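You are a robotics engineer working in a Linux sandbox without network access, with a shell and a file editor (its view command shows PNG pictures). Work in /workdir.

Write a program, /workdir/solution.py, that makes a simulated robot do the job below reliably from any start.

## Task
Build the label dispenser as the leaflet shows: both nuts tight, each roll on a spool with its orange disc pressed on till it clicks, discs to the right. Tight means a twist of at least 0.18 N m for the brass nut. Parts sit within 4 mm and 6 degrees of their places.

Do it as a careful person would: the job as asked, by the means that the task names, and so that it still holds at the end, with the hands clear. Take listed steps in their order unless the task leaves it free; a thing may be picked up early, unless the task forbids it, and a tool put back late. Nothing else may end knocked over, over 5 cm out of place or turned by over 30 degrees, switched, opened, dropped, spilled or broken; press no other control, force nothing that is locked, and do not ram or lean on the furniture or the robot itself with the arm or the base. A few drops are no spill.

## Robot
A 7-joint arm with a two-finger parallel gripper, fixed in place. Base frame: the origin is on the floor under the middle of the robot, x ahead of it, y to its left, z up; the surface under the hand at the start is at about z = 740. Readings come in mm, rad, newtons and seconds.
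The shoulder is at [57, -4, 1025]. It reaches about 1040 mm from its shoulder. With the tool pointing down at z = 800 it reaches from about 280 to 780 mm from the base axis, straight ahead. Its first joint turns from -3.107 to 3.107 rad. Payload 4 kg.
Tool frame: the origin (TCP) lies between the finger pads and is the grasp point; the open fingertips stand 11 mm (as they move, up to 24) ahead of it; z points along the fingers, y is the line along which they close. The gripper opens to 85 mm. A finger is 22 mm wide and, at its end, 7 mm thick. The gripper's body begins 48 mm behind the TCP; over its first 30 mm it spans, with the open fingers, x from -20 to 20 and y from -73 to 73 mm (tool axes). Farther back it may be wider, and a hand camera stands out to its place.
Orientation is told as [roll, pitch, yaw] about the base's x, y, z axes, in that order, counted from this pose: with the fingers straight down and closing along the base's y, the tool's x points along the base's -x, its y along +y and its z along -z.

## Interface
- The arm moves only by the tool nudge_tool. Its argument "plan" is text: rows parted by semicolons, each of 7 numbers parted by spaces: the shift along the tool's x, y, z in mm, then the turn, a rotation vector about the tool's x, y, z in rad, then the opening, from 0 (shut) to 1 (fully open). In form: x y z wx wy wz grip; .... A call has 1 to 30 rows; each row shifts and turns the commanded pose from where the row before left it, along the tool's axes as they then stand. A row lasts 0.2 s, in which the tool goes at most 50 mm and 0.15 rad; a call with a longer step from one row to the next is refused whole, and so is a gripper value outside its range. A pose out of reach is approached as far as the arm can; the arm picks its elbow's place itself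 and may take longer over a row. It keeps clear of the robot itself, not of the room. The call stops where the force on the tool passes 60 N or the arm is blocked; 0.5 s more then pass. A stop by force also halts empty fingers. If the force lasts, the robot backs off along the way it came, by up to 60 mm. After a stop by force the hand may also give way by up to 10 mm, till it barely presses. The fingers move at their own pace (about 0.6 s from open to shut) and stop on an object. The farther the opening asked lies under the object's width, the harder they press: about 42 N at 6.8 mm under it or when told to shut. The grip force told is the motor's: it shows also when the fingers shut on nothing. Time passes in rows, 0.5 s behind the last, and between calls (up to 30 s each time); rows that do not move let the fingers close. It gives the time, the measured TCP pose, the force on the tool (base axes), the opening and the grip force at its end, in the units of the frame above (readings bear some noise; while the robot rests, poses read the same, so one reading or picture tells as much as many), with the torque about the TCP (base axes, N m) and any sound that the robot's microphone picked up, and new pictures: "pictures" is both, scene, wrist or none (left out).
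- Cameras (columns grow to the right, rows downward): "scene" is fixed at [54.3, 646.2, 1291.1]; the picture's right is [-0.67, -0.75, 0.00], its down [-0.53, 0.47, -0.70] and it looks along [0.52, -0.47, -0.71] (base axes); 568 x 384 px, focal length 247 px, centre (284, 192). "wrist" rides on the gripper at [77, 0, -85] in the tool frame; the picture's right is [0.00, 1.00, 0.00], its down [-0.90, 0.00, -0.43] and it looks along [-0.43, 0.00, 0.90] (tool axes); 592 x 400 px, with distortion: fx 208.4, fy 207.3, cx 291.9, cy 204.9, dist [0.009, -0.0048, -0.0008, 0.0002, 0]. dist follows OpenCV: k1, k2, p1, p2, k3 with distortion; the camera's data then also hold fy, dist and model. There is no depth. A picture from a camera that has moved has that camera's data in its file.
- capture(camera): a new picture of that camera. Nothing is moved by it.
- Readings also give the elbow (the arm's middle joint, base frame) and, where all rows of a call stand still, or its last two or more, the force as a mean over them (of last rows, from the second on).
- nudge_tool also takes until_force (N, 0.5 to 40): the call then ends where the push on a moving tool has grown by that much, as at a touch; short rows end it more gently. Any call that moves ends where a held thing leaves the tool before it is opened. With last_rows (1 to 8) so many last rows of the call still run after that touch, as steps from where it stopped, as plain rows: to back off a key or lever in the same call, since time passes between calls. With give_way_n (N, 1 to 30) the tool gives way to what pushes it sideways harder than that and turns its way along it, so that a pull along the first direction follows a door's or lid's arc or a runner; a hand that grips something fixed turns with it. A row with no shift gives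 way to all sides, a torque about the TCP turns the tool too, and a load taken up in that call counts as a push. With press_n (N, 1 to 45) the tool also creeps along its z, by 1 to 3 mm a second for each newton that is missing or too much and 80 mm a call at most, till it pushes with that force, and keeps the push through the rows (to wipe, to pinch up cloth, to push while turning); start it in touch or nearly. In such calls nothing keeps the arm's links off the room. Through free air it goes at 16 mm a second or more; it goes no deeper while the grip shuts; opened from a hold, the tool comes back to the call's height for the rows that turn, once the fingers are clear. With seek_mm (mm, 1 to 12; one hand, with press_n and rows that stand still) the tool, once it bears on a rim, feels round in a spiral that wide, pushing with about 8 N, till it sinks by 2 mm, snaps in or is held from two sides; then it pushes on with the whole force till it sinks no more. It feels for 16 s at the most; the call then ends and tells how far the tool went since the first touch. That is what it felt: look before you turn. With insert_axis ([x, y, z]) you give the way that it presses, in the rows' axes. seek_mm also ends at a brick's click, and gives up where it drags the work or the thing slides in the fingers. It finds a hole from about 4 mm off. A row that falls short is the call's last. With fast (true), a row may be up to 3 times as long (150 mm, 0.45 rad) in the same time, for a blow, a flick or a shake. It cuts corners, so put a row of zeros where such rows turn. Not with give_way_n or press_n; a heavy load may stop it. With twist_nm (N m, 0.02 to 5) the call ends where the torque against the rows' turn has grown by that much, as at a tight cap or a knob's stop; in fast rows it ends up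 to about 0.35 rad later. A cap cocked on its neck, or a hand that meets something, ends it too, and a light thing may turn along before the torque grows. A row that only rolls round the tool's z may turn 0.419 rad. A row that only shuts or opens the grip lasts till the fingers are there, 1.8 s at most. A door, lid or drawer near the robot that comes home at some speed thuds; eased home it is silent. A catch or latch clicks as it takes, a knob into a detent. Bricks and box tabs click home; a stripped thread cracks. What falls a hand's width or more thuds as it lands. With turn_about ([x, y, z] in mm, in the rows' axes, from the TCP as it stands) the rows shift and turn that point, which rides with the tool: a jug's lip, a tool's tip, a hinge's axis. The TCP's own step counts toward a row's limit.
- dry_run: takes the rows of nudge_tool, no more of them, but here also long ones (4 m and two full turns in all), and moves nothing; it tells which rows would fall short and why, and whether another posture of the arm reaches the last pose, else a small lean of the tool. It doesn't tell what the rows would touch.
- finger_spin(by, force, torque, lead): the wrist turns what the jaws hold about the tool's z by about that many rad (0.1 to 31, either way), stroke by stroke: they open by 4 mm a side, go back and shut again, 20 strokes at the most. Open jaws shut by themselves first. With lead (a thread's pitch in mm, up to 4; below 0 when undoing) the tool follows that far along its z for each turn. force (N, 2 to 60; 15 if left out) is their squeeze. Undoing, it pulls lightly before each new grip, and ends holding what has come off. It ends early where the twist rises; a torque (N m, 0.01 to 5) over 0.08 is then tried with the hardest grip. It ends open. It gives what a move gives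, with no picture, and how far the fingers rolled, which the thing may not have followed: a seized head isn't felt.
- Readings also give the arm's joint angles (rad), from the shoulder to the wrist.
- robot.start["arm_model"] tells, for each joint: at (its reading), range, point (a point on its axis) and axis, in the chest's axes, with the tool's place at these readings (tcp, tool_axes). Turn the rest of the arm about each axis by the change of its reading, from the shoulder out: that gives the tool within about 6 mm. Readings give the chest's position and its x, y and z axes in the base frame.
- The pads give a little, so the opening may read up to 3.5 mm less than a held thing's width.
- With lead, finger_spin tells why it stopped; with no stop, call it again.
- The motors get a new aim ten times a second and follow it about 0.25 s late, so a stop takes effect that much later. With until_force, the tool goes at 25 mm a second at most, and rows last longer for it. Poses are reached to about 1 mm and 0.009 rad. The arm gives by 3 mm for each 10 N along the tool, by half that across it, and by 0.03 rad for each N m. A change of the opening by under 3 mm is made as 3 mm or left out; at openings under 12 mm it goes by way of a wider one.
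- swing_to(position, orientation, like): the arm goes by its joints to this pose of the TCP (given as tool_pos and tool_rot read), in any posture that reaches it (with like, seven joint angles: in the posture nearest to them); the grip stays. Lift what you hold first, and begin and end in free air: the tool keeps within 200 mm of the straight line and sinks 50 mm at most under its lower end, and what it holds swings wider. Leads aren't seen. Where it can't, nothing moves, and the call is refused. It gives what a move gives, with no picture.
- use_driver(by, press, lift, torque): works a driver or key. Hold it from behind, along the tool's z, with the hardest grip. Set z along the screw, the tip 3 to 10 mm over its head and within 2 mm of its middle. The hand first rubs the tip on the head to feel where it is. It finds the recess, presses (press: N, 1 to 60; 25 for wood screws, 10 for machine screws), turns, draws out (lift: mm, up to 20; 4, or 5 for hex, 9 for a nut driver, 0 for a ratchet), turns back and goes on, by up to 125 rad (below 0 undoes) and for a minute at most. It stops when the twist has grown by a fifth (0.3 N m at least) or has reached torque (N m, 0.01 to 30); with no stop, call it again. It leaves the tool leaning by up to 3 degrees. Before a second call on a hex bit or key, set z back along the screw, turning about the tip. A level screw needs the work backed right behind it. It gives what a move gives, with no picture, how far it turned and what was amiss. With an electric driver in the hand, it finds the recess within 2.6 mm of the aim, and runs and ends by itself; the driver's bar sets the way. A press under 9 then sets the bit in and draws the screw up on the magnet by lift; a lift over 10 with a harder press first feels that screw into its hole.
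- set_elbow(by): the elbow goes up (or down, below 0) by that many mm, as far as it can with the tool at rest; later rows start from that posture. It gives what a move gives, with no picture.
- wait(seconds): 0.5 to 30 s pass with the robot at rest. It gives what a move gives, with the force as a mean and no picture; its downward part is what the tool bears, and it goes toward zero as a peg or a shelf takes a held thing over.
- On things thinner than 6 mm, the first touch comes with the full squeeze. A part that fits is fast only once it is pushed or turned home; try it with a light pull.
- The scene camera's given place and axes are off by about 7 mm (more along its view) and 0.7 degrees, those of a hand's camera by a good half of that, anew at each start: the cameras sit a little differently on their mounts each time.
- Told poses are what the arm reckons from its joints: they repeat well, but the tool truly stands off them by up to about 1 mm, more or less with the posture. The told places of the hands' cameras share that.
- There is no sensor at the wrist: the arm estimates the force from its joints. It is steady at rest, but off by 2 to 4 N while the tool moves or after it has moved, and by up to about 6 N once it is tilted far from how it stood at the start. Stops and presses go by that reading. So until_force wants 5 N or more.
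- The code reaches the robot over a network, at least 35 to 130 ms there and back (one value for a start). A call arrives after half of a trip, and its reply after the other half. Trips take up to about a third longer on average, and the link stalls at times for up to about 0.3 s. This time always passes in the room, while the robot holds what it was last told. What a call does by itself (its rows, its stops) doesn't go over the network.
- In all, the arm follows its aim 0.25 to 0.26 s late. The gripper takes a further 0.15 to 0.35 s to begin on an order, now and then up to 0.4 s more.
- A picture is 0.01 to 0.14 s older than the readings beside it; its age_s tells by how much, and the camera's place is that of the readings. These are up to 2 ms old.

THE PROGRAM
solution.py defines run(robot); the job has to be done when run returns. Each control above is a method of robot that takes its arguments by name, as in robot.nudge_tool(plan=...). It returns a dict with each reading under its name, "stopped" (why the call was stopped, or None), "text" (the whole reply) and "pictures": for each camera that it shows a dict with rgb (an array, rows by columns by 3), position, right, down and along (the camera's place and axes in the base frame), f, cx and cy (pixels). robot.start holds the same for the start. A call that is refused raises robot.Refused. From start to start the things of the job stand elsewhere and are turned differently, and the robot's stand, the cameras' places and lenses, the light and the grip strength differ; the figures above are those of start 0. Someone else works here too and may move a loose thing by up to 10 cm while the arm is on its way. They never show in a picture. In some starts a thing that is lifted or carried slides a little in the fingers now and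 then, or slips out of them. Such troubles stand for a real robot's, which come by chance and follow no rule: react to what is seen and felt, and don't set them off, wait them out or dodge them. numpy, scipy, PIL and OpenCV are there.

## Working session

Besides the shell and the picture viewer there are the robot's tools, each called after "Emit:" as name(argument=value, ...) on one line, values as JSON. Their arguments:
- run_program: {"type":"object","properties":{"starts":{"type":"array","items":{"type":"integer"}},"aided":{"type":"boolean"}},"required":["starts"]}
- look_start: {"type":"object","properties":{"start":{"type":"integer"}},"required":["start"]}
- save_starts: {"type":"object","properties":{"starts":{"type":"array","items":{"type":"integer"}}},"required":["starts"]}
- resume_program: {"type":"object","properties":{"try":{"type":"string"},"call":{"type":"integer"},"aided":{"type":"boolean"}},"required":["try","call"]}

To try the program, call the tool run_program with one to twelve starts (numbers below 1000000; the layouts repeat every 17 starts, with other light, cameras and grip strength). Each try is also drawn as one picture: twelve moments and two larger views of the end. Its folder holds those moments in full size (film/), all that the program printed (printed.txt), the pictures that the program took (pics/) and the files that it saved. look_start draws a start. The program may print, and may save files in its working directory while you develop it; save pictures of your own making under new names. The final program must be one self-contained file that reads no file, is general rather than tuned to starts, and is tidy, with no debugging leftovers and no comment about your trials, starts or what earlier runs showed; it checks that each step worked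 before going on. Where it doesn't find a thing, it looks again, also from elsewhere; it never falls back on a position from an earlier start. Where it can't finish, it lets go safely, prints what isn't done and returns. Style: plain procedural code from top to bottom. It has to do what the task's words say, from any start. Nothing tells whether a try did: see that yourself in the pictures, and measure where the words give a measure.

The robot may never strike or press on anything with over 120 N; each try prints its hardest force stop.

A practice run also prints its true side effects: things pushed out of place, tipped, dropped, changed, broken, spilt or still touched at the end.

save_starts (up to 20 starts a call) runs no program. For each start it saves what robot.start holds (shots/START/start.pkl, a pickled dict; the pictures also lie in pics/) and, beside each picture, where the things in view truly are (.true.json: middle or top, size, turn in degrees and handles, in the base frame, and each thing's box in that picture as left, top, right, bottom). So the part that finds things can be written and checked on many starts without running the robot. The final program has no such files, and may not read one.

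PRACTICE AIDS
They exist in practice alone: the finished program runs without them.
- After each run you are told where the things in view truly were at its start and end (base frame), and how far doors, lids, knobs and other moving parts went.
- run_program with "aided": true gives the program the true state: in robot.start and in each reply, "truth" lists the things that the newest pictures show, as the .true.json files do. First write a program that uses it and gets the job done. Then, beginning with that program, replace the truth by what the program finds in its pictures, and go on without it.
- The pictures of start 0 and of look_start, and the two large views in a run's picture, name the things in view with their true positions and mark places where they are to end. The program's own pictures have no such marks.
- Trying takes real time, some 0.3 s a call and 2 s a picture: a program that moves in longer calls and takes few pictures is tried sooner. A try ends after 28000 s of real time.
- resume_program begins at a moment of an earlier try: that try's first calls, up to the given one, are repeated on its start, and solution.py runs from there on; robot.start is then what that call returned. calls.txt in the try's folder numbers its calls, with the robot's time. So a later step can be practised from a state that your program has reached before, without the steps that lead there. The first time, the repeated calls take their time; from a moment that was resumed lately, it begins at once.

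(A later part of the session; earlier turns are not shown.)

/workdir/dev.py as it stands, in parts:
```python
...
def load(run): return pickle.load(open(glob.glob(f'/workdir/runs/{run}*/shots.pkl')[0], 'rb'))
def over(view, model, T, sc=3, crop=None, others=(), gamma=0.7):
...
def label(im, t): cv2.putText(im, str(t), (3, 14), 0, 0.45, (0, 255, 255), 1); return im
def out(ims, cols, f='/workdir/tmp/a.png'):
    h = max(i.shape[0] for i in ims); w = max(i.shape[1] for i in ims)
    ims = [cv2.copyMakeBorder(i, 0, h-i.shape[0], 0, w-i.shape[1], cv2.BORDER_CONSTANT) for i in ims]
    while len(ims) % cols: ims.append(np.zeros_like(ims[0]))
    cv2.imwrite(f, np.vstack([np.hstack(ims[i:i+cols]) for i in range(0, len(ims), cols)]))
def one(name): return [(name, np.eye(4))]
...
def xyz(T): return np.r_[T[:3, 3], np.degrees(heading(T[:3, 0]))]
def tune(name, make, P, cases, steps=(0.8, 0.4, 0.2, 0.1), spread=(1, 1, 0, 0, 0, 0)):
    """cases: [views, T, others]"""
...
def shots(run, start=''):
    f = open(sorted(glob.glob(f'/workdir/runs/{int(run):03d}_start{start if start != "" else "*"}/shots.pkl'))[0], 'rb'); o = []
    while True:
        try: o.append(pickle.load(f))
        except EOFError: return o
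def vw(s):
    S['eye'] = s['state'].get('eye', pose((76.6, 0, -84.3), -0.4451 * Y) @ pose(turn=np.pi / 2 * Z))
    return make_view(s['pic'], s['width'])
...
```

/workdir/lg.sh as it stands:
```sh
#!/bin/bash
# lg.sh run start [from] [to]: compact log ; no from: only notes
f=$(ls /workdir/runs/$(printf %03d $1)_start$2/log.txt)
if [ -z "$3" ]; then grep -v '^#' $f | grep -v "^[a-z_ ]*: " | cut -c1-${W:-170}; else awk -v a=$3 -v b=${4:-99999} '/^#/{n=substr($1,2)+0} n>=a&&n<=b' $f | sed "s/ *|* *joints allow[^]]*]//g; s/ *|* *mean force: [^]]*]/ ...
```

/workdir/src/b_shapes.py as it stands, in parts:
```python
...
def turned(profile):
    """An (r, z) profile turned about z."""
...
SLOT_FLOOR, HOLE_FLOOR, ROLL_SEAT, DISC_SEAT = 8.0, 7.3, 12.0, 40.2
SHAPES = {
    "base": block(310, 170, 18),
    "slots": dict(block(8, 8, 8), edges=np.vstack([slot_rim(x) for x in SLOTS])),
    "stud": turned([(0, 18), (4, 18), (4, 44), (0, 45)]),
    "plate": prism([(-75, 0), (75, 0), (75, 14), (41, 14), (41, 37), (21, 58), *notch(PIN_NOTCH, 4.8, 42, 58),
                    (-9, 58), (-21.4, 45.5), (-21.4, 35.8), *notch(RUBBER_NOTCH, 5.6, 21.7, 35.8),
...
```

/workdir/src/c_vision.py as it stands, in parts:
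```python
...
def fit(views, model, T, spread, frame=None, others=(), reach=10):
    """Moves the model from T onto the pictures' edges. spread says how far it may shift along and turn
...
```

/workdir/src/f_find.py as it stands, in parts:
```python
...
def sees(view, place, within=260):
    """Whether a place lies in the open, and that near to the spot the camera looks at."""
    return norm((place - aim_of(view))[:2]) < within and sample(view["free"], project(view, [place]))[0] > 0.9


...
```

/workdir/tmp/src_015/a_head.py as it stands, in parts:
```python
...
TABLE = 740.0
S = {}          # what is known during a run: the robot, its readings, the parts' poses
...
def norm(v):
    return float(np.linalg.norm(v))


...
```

View /workdir/start0/pics/000_scene.png

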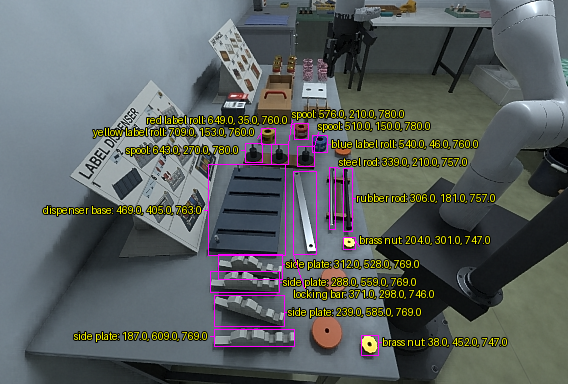

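```bash
cd /workdir && ./lg.sh 16 17 | grep -v '^twist' | head -220
```

```text
mount [ 0.25  1.19 -2.51] [-0.   -0.12 -0.2 ] base [470.36 404.45 740.   -45.45]
found red roll [649.63  34.37 740.     0.  ] 0.83
found yellow roll [710.33 152.62 740.     0.  ] 0.77
found blue roll [541.17  45.56 740.     0.  ] 0.9
found disc [107.69 494.06 740.     0.  ] 0.84
found disc [166.41 403.05 740.     0.  ] 0.77
found disc [463.43   4.81 740.     0.  ] 0.74
found nut [ 40.38 451.36 740.     0.  ] 0.66
found nut [205.29 300.88 740.     0.  ] 0.61
found spool [577.47 209.68 747.27   0.  ] 0.61
found spool [643.99 269.84 747.72  -0.  ] 0.55
found spool [510.55 149.45 747.21   0.  ] 0.51
found holder [577.45 209.62 740.    41.9 ] 0.7
found plate [240.53 584.84 740.   -57.41] 0.65
found plate [189.   608.57 740.   -41.25] 0.59
found plate [289.5  558.7  740.   -45.28] 0.53
found plate [313.21 528.04 740.   -52.38] 0.5
found bar [372.17 297.71 740.   143.7 ] 0.79
found rubber rod [303.66 184.03 757.   130.8 ] 0.57
DONE finding the parts
take plate [240.53 584.84 740.   -57.41] cost 1.5 tilt 0
again plate [ 0.41 -0.08  0.   -0.07] 0.73
close [-0.61 -0.18  0.   -0.02] 0.67
left -0.0 off 0.3
   in hand plate [-1.37  0.3   0.  ] -0.0 0.71
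   in hand plate [-0.99  0.43 -0.49] -0.4 0.75
follow base [-0.1   0.23  0.    0.05] 0.76
seated 8.4
pushed 5.0
sought -0.4 [-0.81 -1.28]
follow base [0.15 0.16 0.   0.03] 0.68
confirm plate [ 0.61 -0.88 -0.57] 0.71 | [ 0.5  -1.   -0.68] [-0.22  0.16 -0.01] 0.69
take plate [189.   608.57 740.   -41.25] cost 1.5 tilt 0
again plate [-0.35 -0.31  0.   -0.15] 0.69
close [-0.26  0.09  0.   -0.06] 0.67
left -0.0 off 0.3
   in hand plate [-1.44  0.35 -0.  ] -0.0 0.73
   in hand plate [-1.    0.39 -0.43] -0.5 0.77
follow base [-0.12 -0.05  0.   -0.03] 0.77
seated 8.9
pushed 5.1
sought -0.4 [-1.1   0.11]
follow base [-0.05 -0.05  0.    0.01] 0.7
confirm plate [-0.34  0.19 -0.69] 0.69 | [-0.26 -0.02 -1.05] [-0.54 -0.12 -0.  ] 0.7
take plate [289.5  558.7  740.   -45.28] cost 2.3 tilt 0
again plate [0.31 0.59 0.   0.04] 0.7
close [-0.46  0.01  0.   -0.  ] 0.65
left -0.6 off 0.4
   in hand plate [-1.46  0.48 -0.  ] -0.0 0.68
   in hand plate [-1.04  0.5   0.19] -0.6 0.66
SLID
follow base [ 0.31 -0.24  0.   -0.04] 0.66
seated -0.19
follow base [-0.25  0.26  0.    0.04] 0.71
confirm plate [ 0.08  0.44 -0.73] 0.71 | [ 0.15  0.33 -0.77] [-0.11 -0.1  -0.17] 0.72
take plate [313.21 528.04 740.   -52.38] cost 0.2 tilt 0
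again plate [ 0.27 -0.31  0.    0.05] 0.72
close [-0.5  -0.26  0.   -0.05] 0.65
left -0.7 off 0.3
   in hand plate [-1.37  0.43 -0.  ] 0.0 0.67
   in hand plate [-0.84  0.49 -0.11] -0.7 0.71
follow base [ 0.34 -0.5   0.   -0.09] 0.74
seated 8.2
pushed 5.1
sought -0.1 [-1.4   1.31]
follow base [-0.35 -0.03  0.    0.05] 0.69
confirm plate [-0.33  0.62 -0.55] 0.72 | [-0.31  0.53 -0.65] [-0.24 -0.05  0.  ] 0.72
DONE the side plates
take bar [372.17 297.71 740.   143.7 ] cost 4.8 tilt 20
again bar [-0.4  -0.11  0.   -0.05] 0.9
close [-0.05 -0.08  0.   -0.02] 0.88
left -0.9 off 0.3
   in hand bar [-1.33  0.3   0.  ] 0.0 0.81
   in hand bar [-1.54  0.3  -0.73] -0.0 0.85
follow base [-0.76  0.16  0.   -0.05] 0.73
seated 0.35
follow base [0.82 0.11 0.   0.1 ] 0.51
confirm bar [-0.3   0.35  0.91] 0.74 | [0.95 0.15 1.24] [-0.96  0.72  0.18] 0.76
DONE the locking bar
take nut [205.29 300.88 740.     0.  ] cost 1.0 tilt 0
again nut [-0.94  0.39  0.    0.  ] 0.59
close [0.06 0.23 0.   0.  ] 0.71
left -0.9 off 0.3
   in hand nut [-0.78  0.3   0.  ] -0.0 0.72
   in hand nut [-1.12  0.31  0.42] -1.2 0.72
follow base [-0.15 -0.95  0.   -0.28] 0.56
seated 0.1
follow base [-2.09 -1.66  0.    0.29] 0.63
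confirm nut [-0.14  3.63 -1.18] 0.74 | [ 0.67  3.92 -1.66] [ 1.44 -2.49 -1.35] 0.72
sweep 2.0
TRUTH [(38, 452, 747, 39, 0), (414, 545, 782, 131, 0)]
take nut [ 40.38 451.36 740.     0.  ] cost 1.9 tilt 0
again nut [-0.59  0.13  0.    0.  ] 0.57
close [-0.67 -0.14  0.    0.  ] 0.59
left -0.7 off 0.3
   in hand nut [-1.54  0.46  0.  ] 0.0 0.66
   in hand nut [-1.87  0.5   0.47] -2.1 0.61
SLID
follow base [0.05 1.44 0.   0.65] 0.74
seated 3.27
pushed 3.17
sought -1.73 [-2.5   0.38]
follow base [-0.6  -0.31  0.    0.29] 0.64
confirm nut [0.88 0.13 1.09] 0.75 | [ 1.25 -0.06  2.25] [-1.16 -0.18  0.61] 0.75
sweep 2.0
TRUTH [(608, 348, 781, 5, 0), (416, 543, 782, 130, 0)]
follow base [-0.48 -2.74  0.   -1.02] 0.71
confirm nut [0.65 0.2  0.77] 0.67 | [0.9  0.71 2.18] [ 2.73  0.89 -0.33] 0.71
sweep 2.0
TRUTH [(608, 348, 781, 5, 0), (415, 542, 781, -59, 0)]
follow base [-0.17 -0.15  0.    0.54] 0.74
confirm nut [1.03 0.08 1.15] 0.64 | [ 1.71 -0.7   4.18] [-4.3   2.36  1.25] 0.7
sweep 2.0
TRUTH [(608, 347, 781, 5, 0), (415, 542, 781, -59, 0)]
TROUBLE the nut does not get tight
sweep 2.0
TRUTH [(608, 347, 781, 5, 0), (415, 542, 781, -59, 0)]
follow base [-0.31 -0.93  0.   -0.48] 0.7
confirm nut [ 0.64 -0.04  0.59] 0.67 | [0.86 0.43 1.15] [ 2.45 -0.14 -0.56] 0.64
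DONE the nuts
take rubber rod [303.5  184.21 757.   130.86] cost 3.6 tilt 14
again rubber rod [-0.28 -0.53  0.    0.04] 0.39
sought 0.53 [306.16 180.32 757.   130.89]
close [-0.01  0.26  0.   -0.01] 0.67
left 0.1 off 0.2
   in hand rubber rod [-0.45  0.35  0.  ] -0.0 0.65
   in hand rubber rod [ 1.9   0.33 -3.07] -2.9 0.64
follow base [ 0.18 -0.55  0.    0.01] 0.78
seated 0.14
follow base [-0.35  0.54  0.   -0.  ] 0.65
confirm rubber rod [ 1.46  0.22 -0.34] 0.42 | [0.75 2.04 5.84] [0.41 0.33 0.03] 0.5
take steel rod [338.71 208.74 757.   130.73] cost 4.5 tilt 14
again steel rod [ 1.19 -0.71  0.    0.3 ] 0.38
sought 0.41 [339.41 208.63 757.   131.01]
close [ 0.57 -0.71  0.    0.98] 0.33
left -0.1 off 0.2
   in hand steel rod [-1.45  0.68  0.  ] -0.0 0.48
   in hand steel rod [0.46 0.65 5.63] -1.8 0.56
SLID
follow base [ 0.02 -0.15  0.   -0.06] 0.72
seated -0.16
follow base [-0.03 -0.35  0.   -0.09] 0.71
confirm steel rod [-0.31 -0.23 -0.09] 0.49 | [-1.4  -0.2   0.35] [ 0.5  -0.96 -0.86] 0.49
DONE the rods
take red roll [649.32  34.53 740.     0.  ] cost 1.1 tilt 0
again red roll [ 0.55 -0.14  0.    0.  ] 0.7
close [-0.37  0.03  0.    0.  ] 0.82
left 0.1 off 0.2
   in hand red roll [-1.9   0.35  0.  ] 0.0 0.89
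   in hand red roll [-1.49  0.34 -0.47] 0.0 0.85
SLID
follow holder [-0.    0.23  0.    0.12] 0.75
seated -0.03
follow holder [ 0.05 -0.05  0.    0.23] 0.49
confirm red roll [1.65 0.13 0.04] 0.86 | [1.58 0.15 0.02] [0.04 0.09 1.34] 0.87
take disc [166.15 402.95 740.     0.  ] cost 2.9 tilt 0
again disc [0.47 0.36 0.   0.  ] 0.89
close [-0.01  0.41  0.    0.  ] 0.45
left -0.5 off 0.3
   in hand disc [-1.65  0.71 -0.  ] 0.0 0.48
   in hand disc [ 0.61  0.2  -3.31] 2.2 0.6
SLID
follow holder [ 0.45  0.39  0.   -0.15] 0.62
seated 3.59
pushed 3.19
follow holder [-0.18 -0.19  0.   -0.03] 0.48
confirm disc [1.32 0.16 1.58] 0.86 | [1.75 0.18 2.04] [ 0.34 -1.15  2.78] 0.83
touch 4.416450246311001
press 30 3.1164502463110466 False
press 40 2.6164502463110466 False
TROUBLE the disc does not click
touch 3.016450246311024
press 30 3.1164502463110466 False
press 40 2.7164502463110693 False
TROUBLE the disc does not click
touch 2.816450246311092
press 30 2.816450246311092 False
press 40 2.6164502463110466 False
TROUBLE the disc does not click
touch 3.016450246311024
press 30 2.916450246311001 False
press 40 2.7164502463110693 False
TROUBLE the disc does not click
touch 2.916450246311001
press 30 3.016450246311024 False
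press 40 2.1164502463110466 False
TROUBLE the arm was stopped on its way
STOPPED it went wrong five times
real 1804 cpu 34
```

```bash
cd /workdir && ls runs/016_start17 runs/016_start17/film; cat runs/016_start17/printed.txt | head -40; tail -5 runs/016_start17/calls.txt; cat shots/0/pics/000_scene.true.json | python -c "
import json,sys
d=json.load(sys.stdin)
for t in d['things']: print({k:v for k,v in t.items() if k!='box'})"
```

```text
runs/016_start17:
calls.txt
film
film.png
log.txt
pics
printed.txt
shots.pkl
solution.py
start.pkl

runs/016_start17/film:
00_0s.png
01_28s.png
02_89s.png
03_119s.png
04_155s.png
05_224s.png
06_286s.png
07_410s.png
08_507s.png
09_629s.png
10_869s.png
11_963s.png
Trying again: the nut does not get tight.
Trying again: the disc does not click.
Trying again: the disc does not click.
Trying again: the disc does not click.
Trying again: the disc does not click.
Trying again: the arm was stopped on its way.
Stopped (it went wrong five times). Not done: the red roll, the yellow roll, the blue roll.
523 960.0 s nudge_tool
524 960.1 s capture
525 961.0 s nudge_tool
526 961.7 s nudge_tool
527 962.8 s nudge_tool
{'name': 'dispenser base', 'centre': [469.0, 405.0, 763.0], 'size': [310.0, 170.0, 45.0], 'yaw': -45.0, 'tilt': 0, 'foot_top_z': [740.0, 785.0]}
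{'name': 'side plate', 'centre': [187.0, 609.0, 769.0], 'size': [14.0, 150.0, 58.0], 'yaw': -41.0, 'tilt': 0, 'foot_top_z': [740.0, 798.0]}
{'name': 'side plate', 'centre': [239.0, 585.0, 769.0], 'size': [14.0, 150.0, 58.0], 'yaw': -57.0, 'tilt': 0, 'foot_top_z': [740.0, 798.0]}
{'name': 'side plate', 'centre': [288.0, 559.0, 769.0], 'size': [14.0, 150.0, 58.0], 'yaw': -45.0, 'tilt': 0, 'foot_top_z': [740.0, 798.0]}
{'name': 'side plate', 'centre': [312.0, 528.0, 769.0], 'size': [14.0, 150.0, 58.0], 'yaw': -52.0, 'tilt': 0, 'foot_top_z': [740.0, 798.0]}
{'name': 'locking bar', 'centre': [371.0, 298.0, 746.0], 'size': [304.0, 20.0, 12.0], 'yaw': -36.0, 'tilt': 0, 'foot_top_z': [740.0, 752.0]}
{'name': 'steel rod', 'centre': [339.0, 210.0, 757.0], 'size': [16.0, 16.0, 238.0], 'yaw': 41.0, 'tilt': 90, 'foot_top_z': [748.0, 766.0]}
{'name': 'rubber rod', 'centre': [306.0, 181.0, 757.0], 'size': [16.0, 16.0, 238.0], 'yaw': 41.0, 'tilt': 90, 'foot_top_z': [748.0, 766.0]}
{'name': 'spool', 'centre': [510.0, 150.0, 780.0], 'size': [58.0, 58.0, 66.0], 'yaw': -48.0, 'tilt': 0, 'foot_top_z': [747.0, 813.0]}
{'name': 'red label roll', 'centre': [649.0, 35.0, 760.0], 'size': [51.0, 51.0, 40.0], 'yaw': 129.0, 'tilt': 0, 'foot_top_z': [740.0, 780.0]}
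{'name': 'spool', 'centre': [576.0, 210.0, 780.0], 'size': [58.0, 58.0, 66.0], 'yaw': -48.0, 'tilt': 0, 'foot_top_z': [747.0, 813.0]}
{'name': 'yellow label roll', 'centre': [709.0, 153.0, 760.0], 'size': [51.0, 51.0, 40.0], 'yaw': 80.0, 'tilt': 0, 'foot_top_z': [740.0, 780.0]}
{'name': 'spool', 'centre': [643.0, 270.0, 780.0], 'size': [58.0, 58.0, 66.0], 'yaw': -48.0, 'tilt': 0, 'foot_top_z': [747.0, 813.0]}
{'name': 'blue label roll', 'centre': [540.0, 46.0, 760.0], 'size': [51.0, 51.0, 40.0], 'yaw': 162.0, 'tilt': 0, 'foot_top_z': [740.0, 780.0]}
{'name': 'brass nut', 'centre': [38.0, 452.0, 747.0], 'size': [29.0, 29.0, 15.0], 'yaw': 39.0, 'tilt': 0, 'foot_top_z': [740.0, 755.0]}
{'name': 'brass nut', 'centre': [204.0, 301.0, 747.0], 'size': [29.0, 29.0, 15.0], 'yaw': -89.0, 'tilt': 0, 'foot_top_z': [740.0, 755.0]}
```

```bash
cd /workdir && grep -n "snap" runs/016_start*/log.txt | cut -c1-400; W=260 ./lg.sh 16 17 355 395
```

```text
runs/016_start17/log.txt:641:#404 fit_roll>load_spool>attempt>press_disc>lower 12 {'until_force': 30} t753 [520.1, 148.4, 832.0] F [0.0, 1.4, 0.9] M [-0.34, 0.06, -0.04] w 15.5 0.3 q [ 0.3  0.6 -0.   1.8  0.1  0.7 -0.6]  heard: snap | stopped in row 12: the force on the tool changed by as much as was asked; the commanded pose now lies on the row's line, as far along as the tool got
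runs/016_start20/log.txt:606:#378 fit_roll>load_spool>attempt>press_disc>lower 11 {'until_force': 30} t687 [491.2, 204.8, 831.1] F [-0.5, -1.1, 3.3] M [0.06, 0.11, 0.2] w 16.1 0.1 q [ 0.5  0.6  0.   1.8 -0.   0.6 -0.1]  heard: snap | stopped in row 11: the force on the tool changed by as much as was asked; the commanded pose now lies on the row's line, as far along as the tool got
#355 fit_rods>take>approach>move 3  t678 [340.2, 207.8, 794.2] F [0.9, 0.5, -1.4] M [-0.11, 0.02, 0.02] w 19.6 0.0 q [ 1.1  0.6  0.4  2.2  0.1  0.5 -1.7]  
#356 fit_rods>take>approach>look PIC 57
close [ 0.57 -0.71  0.    0.98] 0.33
#357 fit_rods>take>lower 5 {'until_force': 6} t680 [339.9, 208.1, 775.3] F [1.0, 0.2, -0.6] M [-0.01, 0.01, 0.03] w 19.6 0.1 q [ 1.1  0.6  0.4  2.2  0.1  0.4 -1.7]  
left -0.1 off 0.2
#358 fit_rods>take>set_fingers 1  t681 [339.9, 208.1, 775.4] F [0.7, 0.3, -0.8] M [0.0, 0.01, 0.04] w 9.9 34.1 q [ 1.1  0.6  0.4  2.2  0.1  0.4 -1.7]  
#359 fit_rods>insert>bring>travel 11  t684 [418.8, 354.4, 861.8] F [2.1, 0.2, -1.6] M [-0.26, 0.11, -0.07] w 9.9 33.7 q [ 1.2  0.6  0.4  1.8  0.1  0.6 -1.8]  
#360 fit_rods>insert>bring>travel>move 2  t685 [418.5, 353.3, 822.8] F [2.3, 1.2, -1.8] M [-0.13, 0.14, 0.08] w 9.9 33.3 q [ 1.2  0.7  0.4  1.9  0.1  0.5 -1.8]  
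#361 fit_rods>insert>bring>look PIC 58
   in hand steel rod [-1.45  0.68  0.  ] -0.0 0.48
   in hand steel rod [0.46 0.65 5.63] -1.8 0.56
SLID
follow base [ 0.02 -0.15  0.   -0.06] 0.72
#362 fit_rods>insert>bring>move 1  t686 [417.2, 354.6, 816.7] F [2.3, 1.7, -2.3] M [-0.26, 0.21, -0.07] w 9.9 34.0 q [ 1.3  0.7  0.5  1.9  0.1  0.5 -1.8]  
#363 fit_rods>insert>lower 11 {'until_force': 6} t689 [417.9, 354.3, 797.6] F [3.1, 0.8, -0.7] M [-0.38, 0.06, 0.11] w 9.9 34.0 q [ 1.3  0.7  0.5  1.9  0.1  0.4 -1.8]  stopped in row 11: TOUCH's line, as far along as the tool got
seated -0.16
#364 fit_rods>let_go>set_fingers 1  t690 [417.0, 354.7, 797.7] F [0.8, 0.7, 1.1] M [-0.24, 0.14, 0.08] w 16.4 0.0 q [ 1.3  0.7  0.5  1.9  0.1  0.4 -1.8]  
#365 fit_rods>let_go>rise>move 2  t691 [416.4, 354.6, 833.1] F [0.6, 2.2, -0.9] M [-0.34, -0.05, -0.28] w 16.4 0.0 q [ 1.3  0.7  0.5  1.9  0.1  0.5 -1.8]  
#366 fit_rods>confirm>travel 5  t693 [395.4, 370.5, 863.4] F [3.1, -0.4, -0.4] M [0.04, 0.25, 0.0] w 85.3 0.1 q [ 1.4  0.6  0.5  1.8  0.1  0.6 -1.9]  
#367 fit_rods>confirm>travel>lift_elbow set_elbow {'by': 200} t694 [395.7, 370.2, 863.6] F [2.3, 0.3, -0.4] M [-0.05, 0.11, -0.18] w 85.3 0.1 q [ 1.3  0.6  0.4  1.8  0.2  0.6 -2. ]  out of reach, approached as far as the arm can: row 1
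#368 fit_rods>confirm>look PIC 59
follow base [-0.03 -0.35  0.   -0.09] 0.71
confirm steel rod [-0.31 -0.23 -0.09] 0.49 | [-1.4  -0.2   0.35] [ 0.5  -0.96 -0.86] 0.49
DONE the rods
take red roll [649.32  34.53 740.     0.  ] cost 1.1 tilt 0
#369 fit_roll>load_spool>take>approach>travel 15  t699 [634.5, 20.4, 846.3] F [0.4, 1.4, 0.5] M [-0.23, 0.05, 0.05] w 85.3 0.1 q [-0.2  0.9 -0.4  1.3  0.4  1.1  0.5]  
#370 fit_roll>load_spool>take>approach>travel>lift_elbow set_elbow {'by': 200} t700 [634.4, 20.4, 845.8] F [0.7, 0.9, -0.3] M [-0.15, 0.06, 0.11] w 85.3 0.0 q [-0.1  0.8 -0.3  1.3  0.3  1.1  0.6]  out of reach, approached as far as the arm can: row 1
#371 fit_roll>load_spool>take>approach>look PIC 60
again red roll [ 0.55 -0.14  0.    0.  ] 0.7
#372 fit_roll>load_spool>take>approach>move 2  t701 [649.3, 34.5, 845.9] F [1.2, 2.2, 0.3] M [-0.36, 0.0, 0.12] w 63.1 0.0 q [-0.1  0.9 -0.3  1.2  0.3  1.1  0.6]  
#373 fit_roll>load_spool>take>approach>move 2  t702 [649.6, 34.3, 805.9] F [1.0, 1.7, 0.3] M [-0.3, 0.0, 0.08] w 63.1 0.1 q [-0.1  0.9 -0.3  1.3  0.3  1.   0.5]  
#374 fit_roll>load_spool>take>approach>look PIC 61
close [-0.37  0.03  0.    0.  ] 0.82
#375 fit_roll>load_spool>take>lower 8 {'until_force': 6} t704 [649.0, 34.0, 773.3] F [1.5, 0.7, 1.4] M [-0.2, 0.25, -0.01] w 63.1 0.0 q [-0.1  1.  -0.3  1.3  0.3  0.9  0.5]  
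left 0.1 off 0.2
#376 fit_roll>load_spool>take>set_fingers 1  t706 [649.2, 34.2, 773.6] F [1.1, 1.0, 1.3] M [-0.22, 0.18, -0.02] w 51.7 33.4 q [-0.1  1.  -0.3  1.3  0.3  0.9  0.5]  
#377 fit_roll>load_spool>insert>bring>travel 11  t709 [510.7, 149.5, 869.0] F [0.8, 1.1, -0.2] M [-0.18, 0.0, -0.05] w 51.7 34.1 q [ 0.2  0.6 -0.2  1.7  0.2  0.9 -0.1]  
#378 fit_roll>load_spool>insert>bring>look PIC 62
   in hand red roll [-1.9   0.35  0.  ] 0.0 0.89
   in hand red roll [-1.49  0.34 -0.47] 0.0 0.85
SLID
follow holder [-0.    0.23  0.    0.12] 0.75
#379 fit_roll>load_spool>insert>bring>move 2  t710 [511.0, 150.9, 851.3] F [0.4, 0.4, 0.4] M [-0.05, -0.08, 0.08] w 51.7 33.9 q [ 0.2  0.6 -0.2  1.7  0.2  0.9 -0.1]  
#380 fit_roll>load_spool>insert>lower 27 {'until_force': 6} t716 [511.8, 150.6, 792.4] F [1.6, 1.8, 0.3] M [-0.21, 0.15, -0.04] w 51.7 33.0 q [ 0.2  0.7 -0.2  1.7  0.2  0.7 -0.1]  stopped in row 27: TOUCH's line, as far along as the tool got
seated -0.03
#381 fit_roll>load_spool>let_go>set_fingers 1  t717 [511.8, 150.6, 792.4] F [1.9, 2.1, -0.1] M [-0.23, 0.16, -0.05] w 57.5 0.0 q [ 0.2  0.7 -0.2  1.7  0.2  0.7 -0.1]  
#382 fit_roll>load_spool>let_go>rise>move 2  t718 [511.6, 149.9, 827.3] F [2.4, 0.8, -0.1] M [-0.02, 0.33, -0.07] w 57.5 0.0 q [ 0.2  0.7 -0.2  1.7  0.2  0.8 -0.1]  
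#383 fit_roll>load_spool>confirm>travel 5  t720 [493.1, 143.1, 854.2] F [1.2, 2.0, 0.6] M [-0.17, 0.16, -0.02] w 85.3 0.1 q [ 0.2  0.6 -0.2  1.7  0.2  0.8 -0.1]  
#384 fit_roll>load_spool>confirm>look PIC 63
follow holder [ 0.05 -0.05  0.    0.23] 0.49
confirm red roll [1.65 0.13 0.04] 0.86 | [1.58 0.15 0.02] [0.04 0.09 1.34] 0.87
take disc [166.15 402.95 740.     0.  ] cost 2.9 tilt 0
#385 fit_roll>load_spool>take>approach>travel 13  t724 [147.3, 396.3, 845.2] F [1.0, -0.2, -1.9] M [-0.02, 0.05, -0.05] w 85.3 0.0 q [ 1.2  0.5 -0.2  1.9  0.2  0.7 -1.1]  
#386 fit_roll>load_spool>take>approach>look PIC 64
again disc [0.47 0.36 0.   0.  ] 0.89
#387 fit_roll>load_spool>take>approach>move 2  t726 [167.2, 403.3, 846.3] F [0.4, -0.1, -0.6] M [-0.11, -0.13, -0.06] w 67.2 0.0 q [ 1.2  0.5 -0.2  1.9  0.2  0.7 -1.1]  
#388 fit_roll>load_spool>take>approach>move 3  t727 [167.1, 403.5, 781.3] F [1.3, 1.3, 0.8] M [-0.12, 0.02, 0.04] w 67.2 0.1 q [ 1.2  0.7 -0.2  1.9  0.2  0.6 -1.1]  
#389 fit_roll>load_spool>take>approach>look PIC 65
close [-0.01  0.41  0.    0.  ] 0.45
#390 fit_roll>load_spool>take>lower 5 {'until_force': 6} t728 [166.7, 403.9, 763.6] F [2.1, 0.8, 0.7] M [-0.11, 0.31, 0.11] w 67.2 0.0 q [ 1.2  0.7 -0.2  2.   0.2  0.5 -1.1]  
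left -0.5 off 0.3
#391 fit_roll>load_spool>take>set_fingers 1  t730 [166.9, 403.8, 764.5] F [0.7, 1.4, 3.7] M [-0.32, 0.07, 0.05] w 56.8 33.4 q [ 1.2  0.7 -0.2  2.   0.2  0.5 -1.1]  
#392 fit_roll>load_spool>insert>bring>travel 17  t734 [512.0, 149.2, 860.0] F [0.4, 1.4, -0.2] M [-0.22, -0.02, 0.1] w 56.8 33.1 q [ 0.2  0.6 -0.2  1.7  0.1  0.9 -0.1]  
#393 fit_roll>load_spool>insert>bring>look PIC 66
   in hand disc [-1.65  0.71 -0.  ] 0.0 0.48
   in hand disc [ 0.61  0.2  -3.31] 2.2 0.6
SLID
follow holder [ 0.45  0.39  0.   -0.15] 0.62
#394 fit_roll>load_spool>insert>bring>move 2  t735 [511.1, 150.6, 840.1] F [2.4, -0.1, 1.5] M [0.05, 0.36, 0.05] w 56.8 33.2 q [ 0.2  0.7 -0.2  1.7  0.2  0.9 -0.1]  
#395 fit_roll>load_spool>insert>lower 14 {'until_force': 6} t738 [511.8, 151.1, 815.3] F [-0.1, 1.7, 1.2] M [-0.24, 0.01, 0.17] w 56.8 33.2 q [ 0.2  0.7 -0.2  1.7  0.2  0.8 -0.1]  stopped in row 13: TOUCH's line, as far along as the tool got
seated 3.59
```

View /workdir/runs/016_start17/film.png

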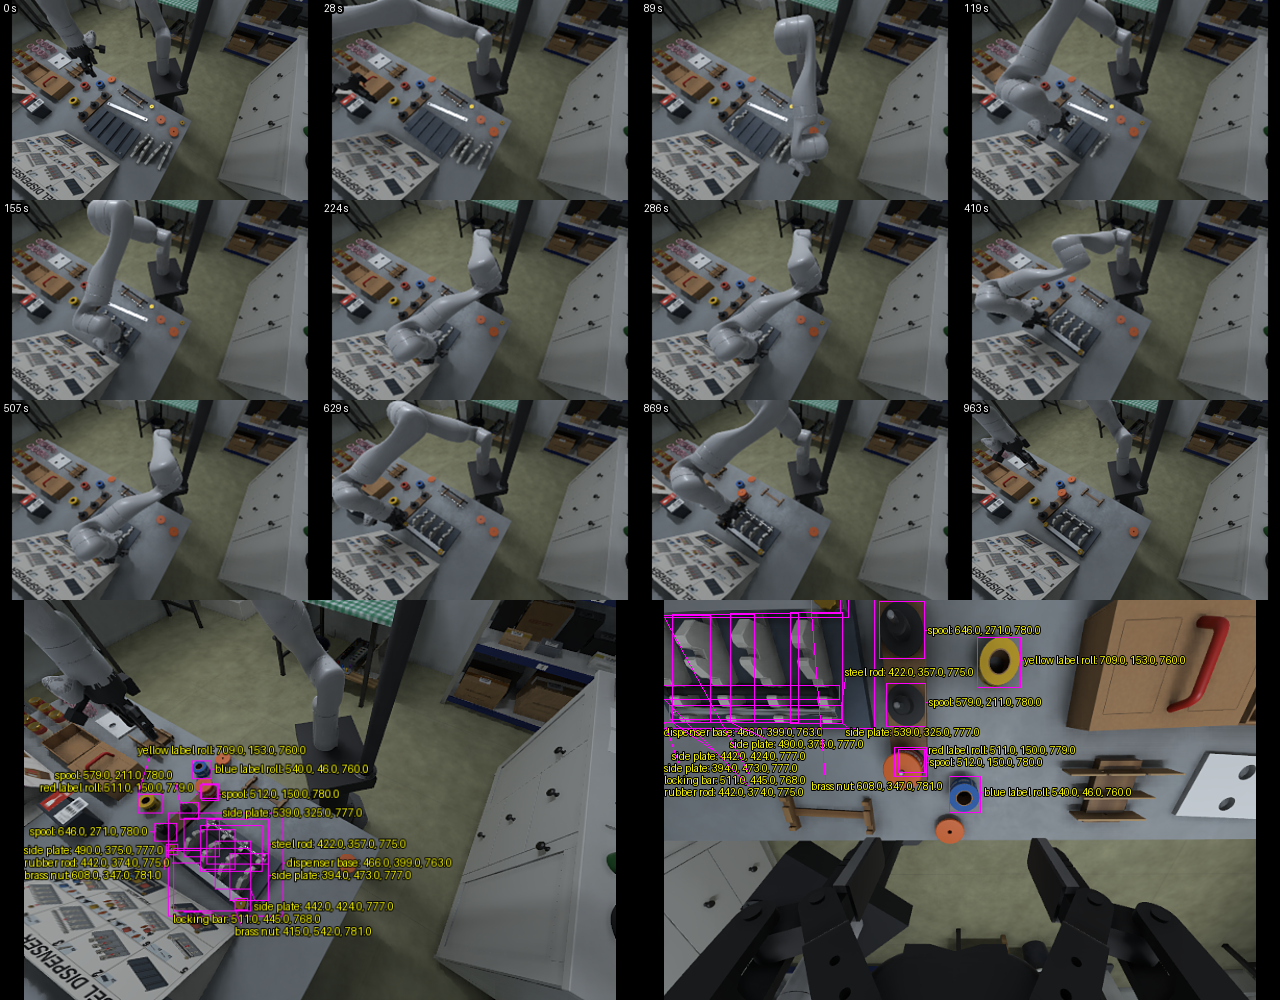

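```bash
cd /workdir && grep -n "fit_bar" runs/016_start53/log.txt | head -1; W=215 ./lg.sh 16 53 | sed -n '/DONE the side/,$p' | head -24; a=$(grep "fit_bar" runs/016_start53/log.txt | head -1 | cut -d' ' -f1 | tr -d '#'); W=200 ./lg.sh 16 53 $((a+7)) $((a+17))
```

```text
146:#83 fit_bar>attempt>fit_part>take>approach>travel 14  t140 [424.7, 347.9, 888.7] F [0.9, 2.0, -1.5] M [-0.32, 0.15, 0.09] w 85.2 0.1 q [ 1.3  0.7  0.5  1.6  0.1  0.9 -1.6]  
DONE the side plates
take bar [473.1  308.3  740.   140.59] cost 7.2 tilt 20
again bar [0.58 0.56 0.   0.1 ] 0.89
close [-0.55  0.56  0.   -0.06] 0.89
left -0.1 off 0.3
   in hand bar [ 0.36 -0.15  0.  ] -0.0 0.86
   in hand bar [ 1.22 -0.18 -1.24] -0.9 0.85
follow base [-0.82  0.8   0.   -0.16] 0.65
seated 10.34
pushed 10.34
follow base [0.3  0.23 0.   0.32] 0.36
confirm bar [-0.83  0.25  2.33] 0.58 | [ 3.54  0.11 13.14] [ 0.79  0.51 -0.35] 0.82
TROUBLE the bar sits askew
TROUBLE the bar is out of reach
TROUBLE the bar is out of reach
TROUBLE the bar is out of reach
TROUBLE the bar is out of reach
STOPPED it went wrong five times
real 455 cpu 26
#90 fit_bar>insert>bring>travel 12  t150 [617.1, 454.4, 864.2] F [0.0, -0.2, -3.7] M [-0.09, -0.08, 0.12] w 20.1 42.7 q [ 0.9  1.2  0.4  0.5 -0.1  1.5 -1.6]  
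#91 fit_bar>insert>bring>travel>move 2  t151 [616.7, 454.1, 830.8] F [1.1, -0.7, -2.6] M [0.0, 0.27, 0.1] w 20.1 42.7 q [ 0.9  1.2  0.4  0.5 -0.1  1.4 -1.6]  
#92 fit_bar>insert>bring>look PIC 26
   in hand bar [ 0.36 -0.15  0.  ] -0.0 0.86
   in hand bar [ 1.22 -0.18 -1.24] -0.9 0.85
follow base [-0.82  0.8   0.   -0.16] 0.65
#93 fit_bar>insert>bring>move 1  t152 [615.9, 455.7, 818.4] F [1.3, 1.3, -3.4] M [-0.25, 0.25, 0.06] w 20.1 42.7 q [ 0.9  1.2  0.4  0.6 -0.1  1.3 -1.6]  
#94 fit_bar>insert>lower 14 {'until_force': 6} t155 [616.2, 455.0, 799.9] F [1.0, 1.0, -0.1] M [-0.19, 0.25, 0.03] w 20.1 43.5 q [ 0.9  1.3  0.4  0.6 -0.1  1.3 -1.6]  stopped in row 11: TOUCH's line, 
seated 10.34
#95 fit_bar>insert>lower 7 {'until_force': 10} t156 [616.3, 455.1, 799.9] F [1.6, 1.0, -0.9] M [-0.27, 0.39, 0.0] w 20.1 42.8 q [ 0.9  1.3  0.4  0.6 -0.1  1.3 -1.6]  stopped in row 6: TOUCH's line, as
pushed 10.34
#96 fit_bar>let_go>set_fingers 1  t158 [616.3, 455.1, 799.8] F [2.1, 1.3, -1.2] M [-0.2, 0.41, 0.03] w 26.4 0.1 q [ 0.9  1.3  0.4  0.6 -0.1  1.3 -1.6]  
#97 fit_bar>let_go>rise>move 2  t158 [615.8, 454.4, 835.1] F [1.9, 0.4, -2.5] M [-0.13, 0.16, -0.08] w 26.4 0.0 q [ 0.9  1.2  0.4  0.5 -0.1  1.4 -1.6]  
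#98 fit_bar>confirm>travel 5  t160 [594.2, 471.1, 861.8] F [1.5, -0.8, -1.2] M [-0.05, 0.09, 0.05] w 85.2 0.1 q [ 1.   1.1  0.4  0.6 -0.   1.4 -1.6]  
#99 fit_bar>confirm>look PIC 27
follow base [0.3  0.23 0.   0.32] 0.36
confirm bar [-0.83  0.25  2.33] 0.58 | [ 3.54  0.11 13.14] [ 0.79  0.51 -0.35] 0.82
TROUBLE the bar sits askew
#100 fit_bar>free_hand>set_fingers 1  t161 [594.0, 471.3, 861.8] F [1.3, -0.7, -1.2] M [-0.04, 0.08, 0.04] w 85.2 0.0 q [ 1.   1.1  0.4  0.6 -0.   1.4 -1.6]  
```

```bash
cd /workdir && cat > t15.py <<'E'
from dev import *
sh = shots(16, 17)
print([(i, s['name'][-30:]) for i, s in enumerate(sh) if i >= 63][:14])
ims = []
for i in (64, 65, 66, 67):
    s = sh[i]; S.update(s['state']); v = vw(s)
    d = [p for p in S['parts'] if p['kind'] == 'disc']
    d = min(d, key=lambda p: norm(p['T'][:2, 3] - v['tool'][:2, 3]))
    T = v['tool'] @ S['in hand'] if S['held'] else d['T']
    ims.append(label(over(v, one('disc'), T, 3, (520, 480)), i))
out(ims, 2)
E
python t15.py
```

```text
[(63, '>attempt>fit_part>confirm>look'), (64, 'pt>fit_part>take>approach>look'), (65, 'pt>fit_part>take>approach>look'), (66, 'mpt>fit_part>insert>bring>look'), (67, '>attempt>fit_part>confirm>look'), (68, 'again>look_from>look_over>look'), (69, 'again>look_from>look_over>look'), (70, 'again>look_from>look_over>look'), (71, 'again>look_from>look_over>look'), (72, 'again>look_from>look_over>look'), (73, 'again>look_from>look_over>look'), (74, 'again>look_from>look_over>look'), (75, 'again>look_from>look_over>look'), (76, 'again>look_from>look_over>look')]
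```

View /workdir/tmp/a.png

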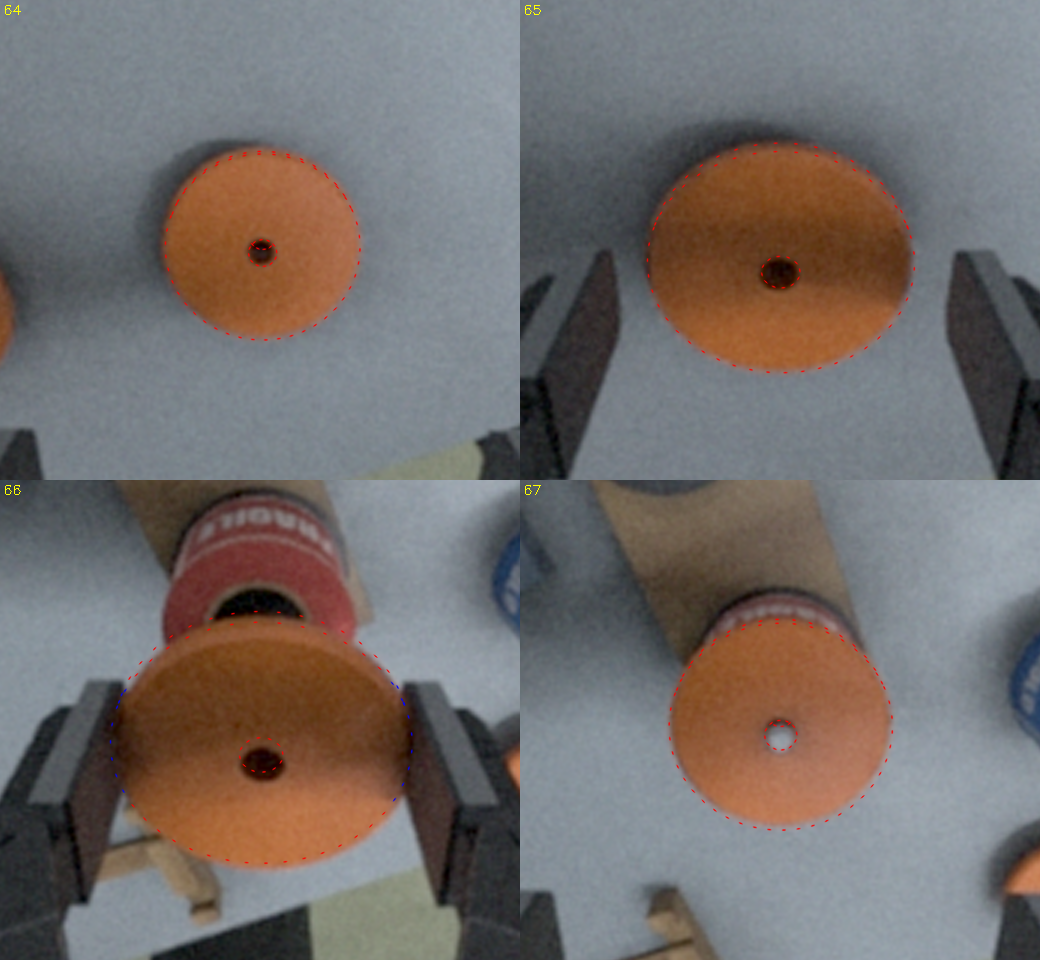

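```bash
cd /workdir && cat > t15.py <<'E'
from dev import *
def mk(r, low, top, bore): return turned([(bore, 0), (12, 0), (12, low), (r, low), (r, top), (bore, top)])
for st in (17, 20):
    sh = shots(16, st)
    idx = [i for i, s in enumerate(sh) if s['state']['held'] and s['state']['held']['kind'] == 'disc']
    k = idx[0]; S.update(sh[k-1]['state'])
    views = [vw(sh[k-2]), vw(sh[k-1])]
    d = min([p for p in S['parts'] if p['kind'] == 'disc'], key=lambda p: norm(p['T'][:2, 3] - views[1]['tool'][:2, 3]))
    surv = [v for v in map(vw, sh[:8]) if sees(v, d['T'][:3, 3])]
    P = tune('disc', mk, dict(r=28.5, low=12.3, top=16.5, bore=4.1), [[views + surv, d['T'], ()]])
    P = tune('disc', mk, dict(r=28.8, low=14, top=17.5, bore=4.1), [[views + surv, d['T'], ()]])
    S.update(sh[k]['state']); v = vw(sh[k])
    P = tune('disc', mk, P, [[[v], v['tool'] @ S['in hand'], ()]], spread=(2, 2, 0, 0, 0, 0))
    print([(i, s['name'][-20:]) for i, s in enumerate(sh) if i >= k][:4])
    # seated heights
    for name, vs in (('before', [vw(sh[k+1])]), ('after', [vw(s) for s in sh[k+2:k+10]])):
        S.update(sh[k+2]['state'])
        d = [p for p in S['parts'] if p['kind'] == 'disc' and p['on'] is not None][0]
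        vs = [v for v in vs if sees(v, d['T'][:3, 3])]
        SHAPES['disc'] = mk(**P)
        T, q = fit(vs, one('disc'), d['T'], (4, 4, 4, 0, 0, 0))
        print(name, len(vs), xyz(T), 'top above spool foot', T[2, 3] + P['top'] - TABLE - HOLE_FLOOR, q)
E
python t15.py; ./lg.sh 16 20 | sed -n '/DONE the rods/,$p' | head -36
```

```text
disc 0.584 {'r': 28.3, 'low': 13.6, 'top': 16.2, 'bore': 4.0} [array([166.39, 403.2 , 740.  ,   0.  ])]
disc 0.584 {'r': 28.2, 'low': 14.8, 'top': 17.2, 'bore': 4.0} [array([166.92, 403.42, 740.  ,   0.  ])]
disc 0.456 {'r': 27.5, 'low': 15.6, 'top': 17.2, 'bore': 4.3} [array([510.93, 148.66, 835.26,  -2.89])]
[(66, 'rt>insert>bring>look'), (67, 'it_part>confirm>look'), (68, '_from>look_over>look'), (69, '_from>look_over>look')]
before 1 [513.87 151.48 796.86  42.07] top above spool foot 66.75653033876536 0.7653061224489796
after 4 [511.29 150.01 788.98  42.07] top above spool foot 58.8839894012569 0.7337278106508875
disc 0.627 {'r': 27.7, 'low': 14.0, 'top': 17.0, 'bore': 4.1} [array([164.04, 482.34, 740.  ,   0.  ])]
disc 0.617 {'r': 27.7, 'low': 14.6, 'top': 17.2, 'bore': 4.2} [array([164.13, 482.5 , 740.  ,   0.  ])]
disc 0.496 {'r': 27.5, 'low': 12.7, 'top': 17.0, 'bore': 4.3} [array([482.61, 202.72, 835.6 , -46.9 ])]
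[(62, 'rt>insert>bring>look'), (63, 'it_part>confirm>look'), (64, '_from>look_over>look'), (65, '_from>look_over>look')]
before 1 [485.09 204.59 797.34  43.03] top above spool foot 67.04072568974739 0.8271604938271605
after 3 [482.29 203.11 789.01  43.03] top above spool foot 58.70986136904362 0.6995884773662552
DONE the rods
take spool [655.28 304.64 743.32  -0.14] cost 2.5 tilt 6
again spool [-1.47  1.17 -0.29  0.77] 0.54
take spool [653.81 305.81 743.03   0.63] cost 2.5 tilt 7
again spool [ 0.54 -0.11  1.    0.21] 0.55
close [-0.39  0.31 -0.43  0.2 ] 0.54
left 0.4 off 0.2
   in hand spool [-0.83 -0.31 -0.  ] 0.0 0.57
   in hand spool [-1.05 -0.31  0.31] -0.0 0.6
follow holder [-0.31  0.46  0.   -0.1 ] 0.75
seated 5.92
pushed 0.52
follow holder [ 0.69 -0.18  0.    0.01] 0.77
confirm spool [-0.22 -0.74  0.93] 0.85 | [-0.2  -0.75  0.89] [-0.01 -0.09 -0.37] 0.85
take red roll [627.99 144.74 740.     0.  ] cost 0.4 tilt 0
again red roll [0.34 0.27 0.   0.  ] 0.79
close [0.09 0.14 0.   0.  ] 0.82
left -0.3 off 0.2
   in hand red roll [-0.8  -0.35 -0.  ] -0.0 0.84
   in hand red roll [-0.73 -0.35 -0.12] -0.3 0.88
follow holder [0.41 0.13 0.   0.06] 0.8
seated -0.3
follow holder [0.16 0.15 0.   0.31] 0.58
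confirm red roll [ 1.47 -0.29  0.31] 0.87 | [ 1.44 -0.42  0.28] [-0.25 -0.    1.28] 0.84
take disc [164.32 482.02 740.     0.  ] cost 2.6 tilt 0
again disc [-0.24  0.49  0.    0.  ] 0.51
close [-0.09  0.37  0.    0.  ] 0.63
left -0.2 off 0.2
   in hand disc [-0.64  0.32 -0.  ] 0.0 0.46
   in hand disc [-2.79 -0.1   1.61] 0.5 0.66
SLID
follow holder [ 0.2   0.09  0.   -0.02] 0.66
seated 20.32
pushed 20.32
sought 6.82 [-0.73  0.54]
follow holder [ 0.01 -0.35  0.    0.09] 0.52
```

```bash
cd /workdir && ./lg.sh 16 20 | sed -n '/sought 6.82/,$p' | head -12;  W=150 ./lg.sh 16 20 364 380 | grep '^#' | cut -c1-175; W=150 ./lg.sh 16 17 396 405 | grep '^#' | cut -c1-175
```

```text
sought 6.82 [-0.73  0.54]
follow holder [ 0.01 -0.35  0.    0.09] 0.52
confirm disc [1.47 0.28 1.54] 0.88 | [1.92 0.59 2.04] [ 1.5  -1.26  0.54] 0.88
touch 3.516450246311024
press 30 2.2164502463110693 False
press 40 2.016450246311024 False
TROUBLE the disc does not click
touch 2.316450246311092
press 30 2.416450246311001 False
press 40 1.9164502463110011 False
TROUBLE the disc does not click
touch 2.416450246311001
#364 fit_roll>load_spool>take>set_fingers 1  t662 [164.7, 482.4, 763.8] F [0.1, 0.5, 1.5] M [-0.15, 0.04, 0.18] w 56.8 32.2 q [ 1.2  0.8 -0.2  1.7  0.
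#365 fit_roll>load_spool>insert>bring>travel 17  t666 [482.1, 202.7, 859.3] F [-1.9, 1.2, 0.0] M [-0.19, -0.23, 0.28] w 56.8 32.3 q [ 0.5  0.6  0.   1
#366 fit_roll>load_spool>insert>bring>look PIC 62
#367 fit_roll>load_spool>insert>bring>move 2  t667 [484.2, 204.7, 843.7] F [0.5, 0.4, 2.0] M [0.02, 0.05, 0.17] w 56.8 32.5 q [ 0.5  0.6  0.   1.7 -0.
#368 fit_roll>load_spool>insert>lower 14 {'until_force': 6} t669 [484.6, 204.4, 836.2] F [-1.4, 0.5, 1.9] M [-0.08, -0.23, 0.17] w 56.8 33.1 q [ 0.5  
#369 fit_roll>load_spool>insert>lower 11 {'until_force': 10} t670 [485.0, 204.8, 836.2] F [-1.2, 1.1, 0.8] M [-0.08, -0.16, 0.16] w 56.8 32.8 q [ 0.5 
#370 fit_roll>load_spool>insert 1 {'press_n': 9, 'seek_mm': 4, 'insert_axis': [0.010999778168008878, 0.0029998140021043887, 0.9999350008856612]} t674 
#371 fit_roll>load_spool>let_go>set_fingers 1  t676 [483.9, 204.5, 822.7] F [-0.8, 1.2, 1.9] M [-0.11, -0.09, 0.01] w 62.7 0.0 q [ 0.5  0.7  0.   1.7 
#372 fit_roll>load_spool>let_go>rise>move 2  t676 [483.8, 204.5, 858.0] F [0.6, 0.8, 1.5] M [-0.18, 0.05, 0.21] w 62.7 0.1 q [ 0.5  0.6  0.   1.7 -0. 
#373 fit_roll>load_spool>confirm>travel 3  t678 [466.4, 195.2, 882.9] F [0.5, 0.7, -0.5] M [-0.11, 0.0, 0.08] w 85.1 0.0 q [ 0.5  0.5  0.   1.7 -0.   
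#374 fit_roll>load_spool>confirm>look PIC 63
#375 fit_roll>load_spool>press_disc>travel 4  t681 [490.3, 205.1, 853.0] F [-0.6, 0.8, 0.6] M [-0.11, -0.02, 0.09] w 16.1 0.1 q [ 0.5  0.6  0.1  1.8 -
#376 fit_roll>load_spool>press_disc>move 1  t682 [490.3, 205.7, 846.2] F [0.0, 0.9, 0.9] M [-0.23, 0.01, 0.26] w 16.1 0.0 q [ 0.5  0.6  0.1  1.8 -0.  
#377 fit_roll>load_spool>press_disc>lower 9 {'until_force': 6} t684 [490.2, 206.1, 832.4] F [-0.1, 0.2, 2.6] M [-0.21, -0.08, 0.24] w 16.1 0.0 q [ 0.5
#378 fit_roll>load_spool>press_disc>lower 11 {'until_force': 30} t687 [491.2, 204.8, 831.1] F [-0.5, -1.1, 3.3] M [0.06, 0.11, 0.2] w 16.1 0.1 q [ 0.5
#379 fit_roll>load_spool>press_disc>lower 11 {'until_force': 40} t690 [491.4, 205.2, 830.9] F [-6.1, -4.6, 34.4] M [-0.12, 0.5, 0.2] w 16.7 2.6 q [ 0.
#380 fit_roll>load_spool>press_disc>rise>move 2  t690 [489.0, 204.9, 847.0] F [-1.1, 1.6, 0.4] M [-0.18, -0.23, 0.26] w 16.1 0.1 q [ 0.5  0.6  0.   1.
#396 fit_roll>load_spool>insert>lower 5 {'until_force': 10} t740 [511.5, 150.6, 814.9] F [-0.7, 1.3, 1.7] M [-0.14, 0.0, 0.06] w 56.8 33.1 q [ 0.2  0.
#397 fit_roll>load_spool>let_go>set_fingers 1  t742 [511.0, 150.8, 814.6] F [-0.9, 0.8, -1.0] M [-0.01, -0.18, -0.01] w 62.9 0.2 q [ 0.2  0.7 -0.2  1.
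#398 fit_roll>load_spool>let_go>rise>move 2  t742 [511.2, 150.8, 849.5] F [1.2, 0.3, -0.7] M [0.02, 0.17, 0.06] w 62.9 0.0 q [ 0.2  0.6 -0.2  1.6  0.1
#399 fit_roll>load_spool>confirm>travel 3  t744 [492.9, 144.3, 875.1] F [1.1, 1.6, -0.1] M [-0.12, 0.11, 0.0] w 85.3 0.0 q [ 0.2  0.6 -0.2  1.7  0.1  
#400 fit_roll>load_spool>confirm>look PIC 67
#401 fit_roll>load_spool>press_disc>travel 7  t746 [519.6, 148.3, 853.2] F [1.1, 0.4, 0.1] M [-0.05, 0.03, -0.04] w 15.5 0.1 q [ 0.3  0.6 -0.   1.8  0
#402 fit_roll>load_spool>press_disc>move 1  t747 [519.3, 148.4, 847.0] F [2.7, 0.6, 0.2] M [-0.16, 0.26, 0.14] w 15.5 0.1 q [ 0.3  0.6 -0.   1.8  0.1 
#403 fit_roll>load_spool>press_disc>lower 9 {'until_force': 6} t750 [519.7, 148.6, 833.3] F [1.7, 1.3, 0.5] M [-0.16, 0.15, -0.01] w 15.5 0.1 q [ 0.3 
#404 fit_roll>load_spool>press_disc>lower 12 {'until_force': 30} t753 [520.1, 148.4, 832.0] F [0.0, 1.4, 0.9] M [-0.34, 0.06, -0.04] w 15.5 0.3 q [ 0.
#405 fit_roll>load_spool>press_disc>lower 11 {'until_force': 40} t756 [520.5, 148.5, 831.5] F [-5.7, -1.3, 33.1] M [-0.36, 0.39, -0.01] w 16.4 2.5 q [
```

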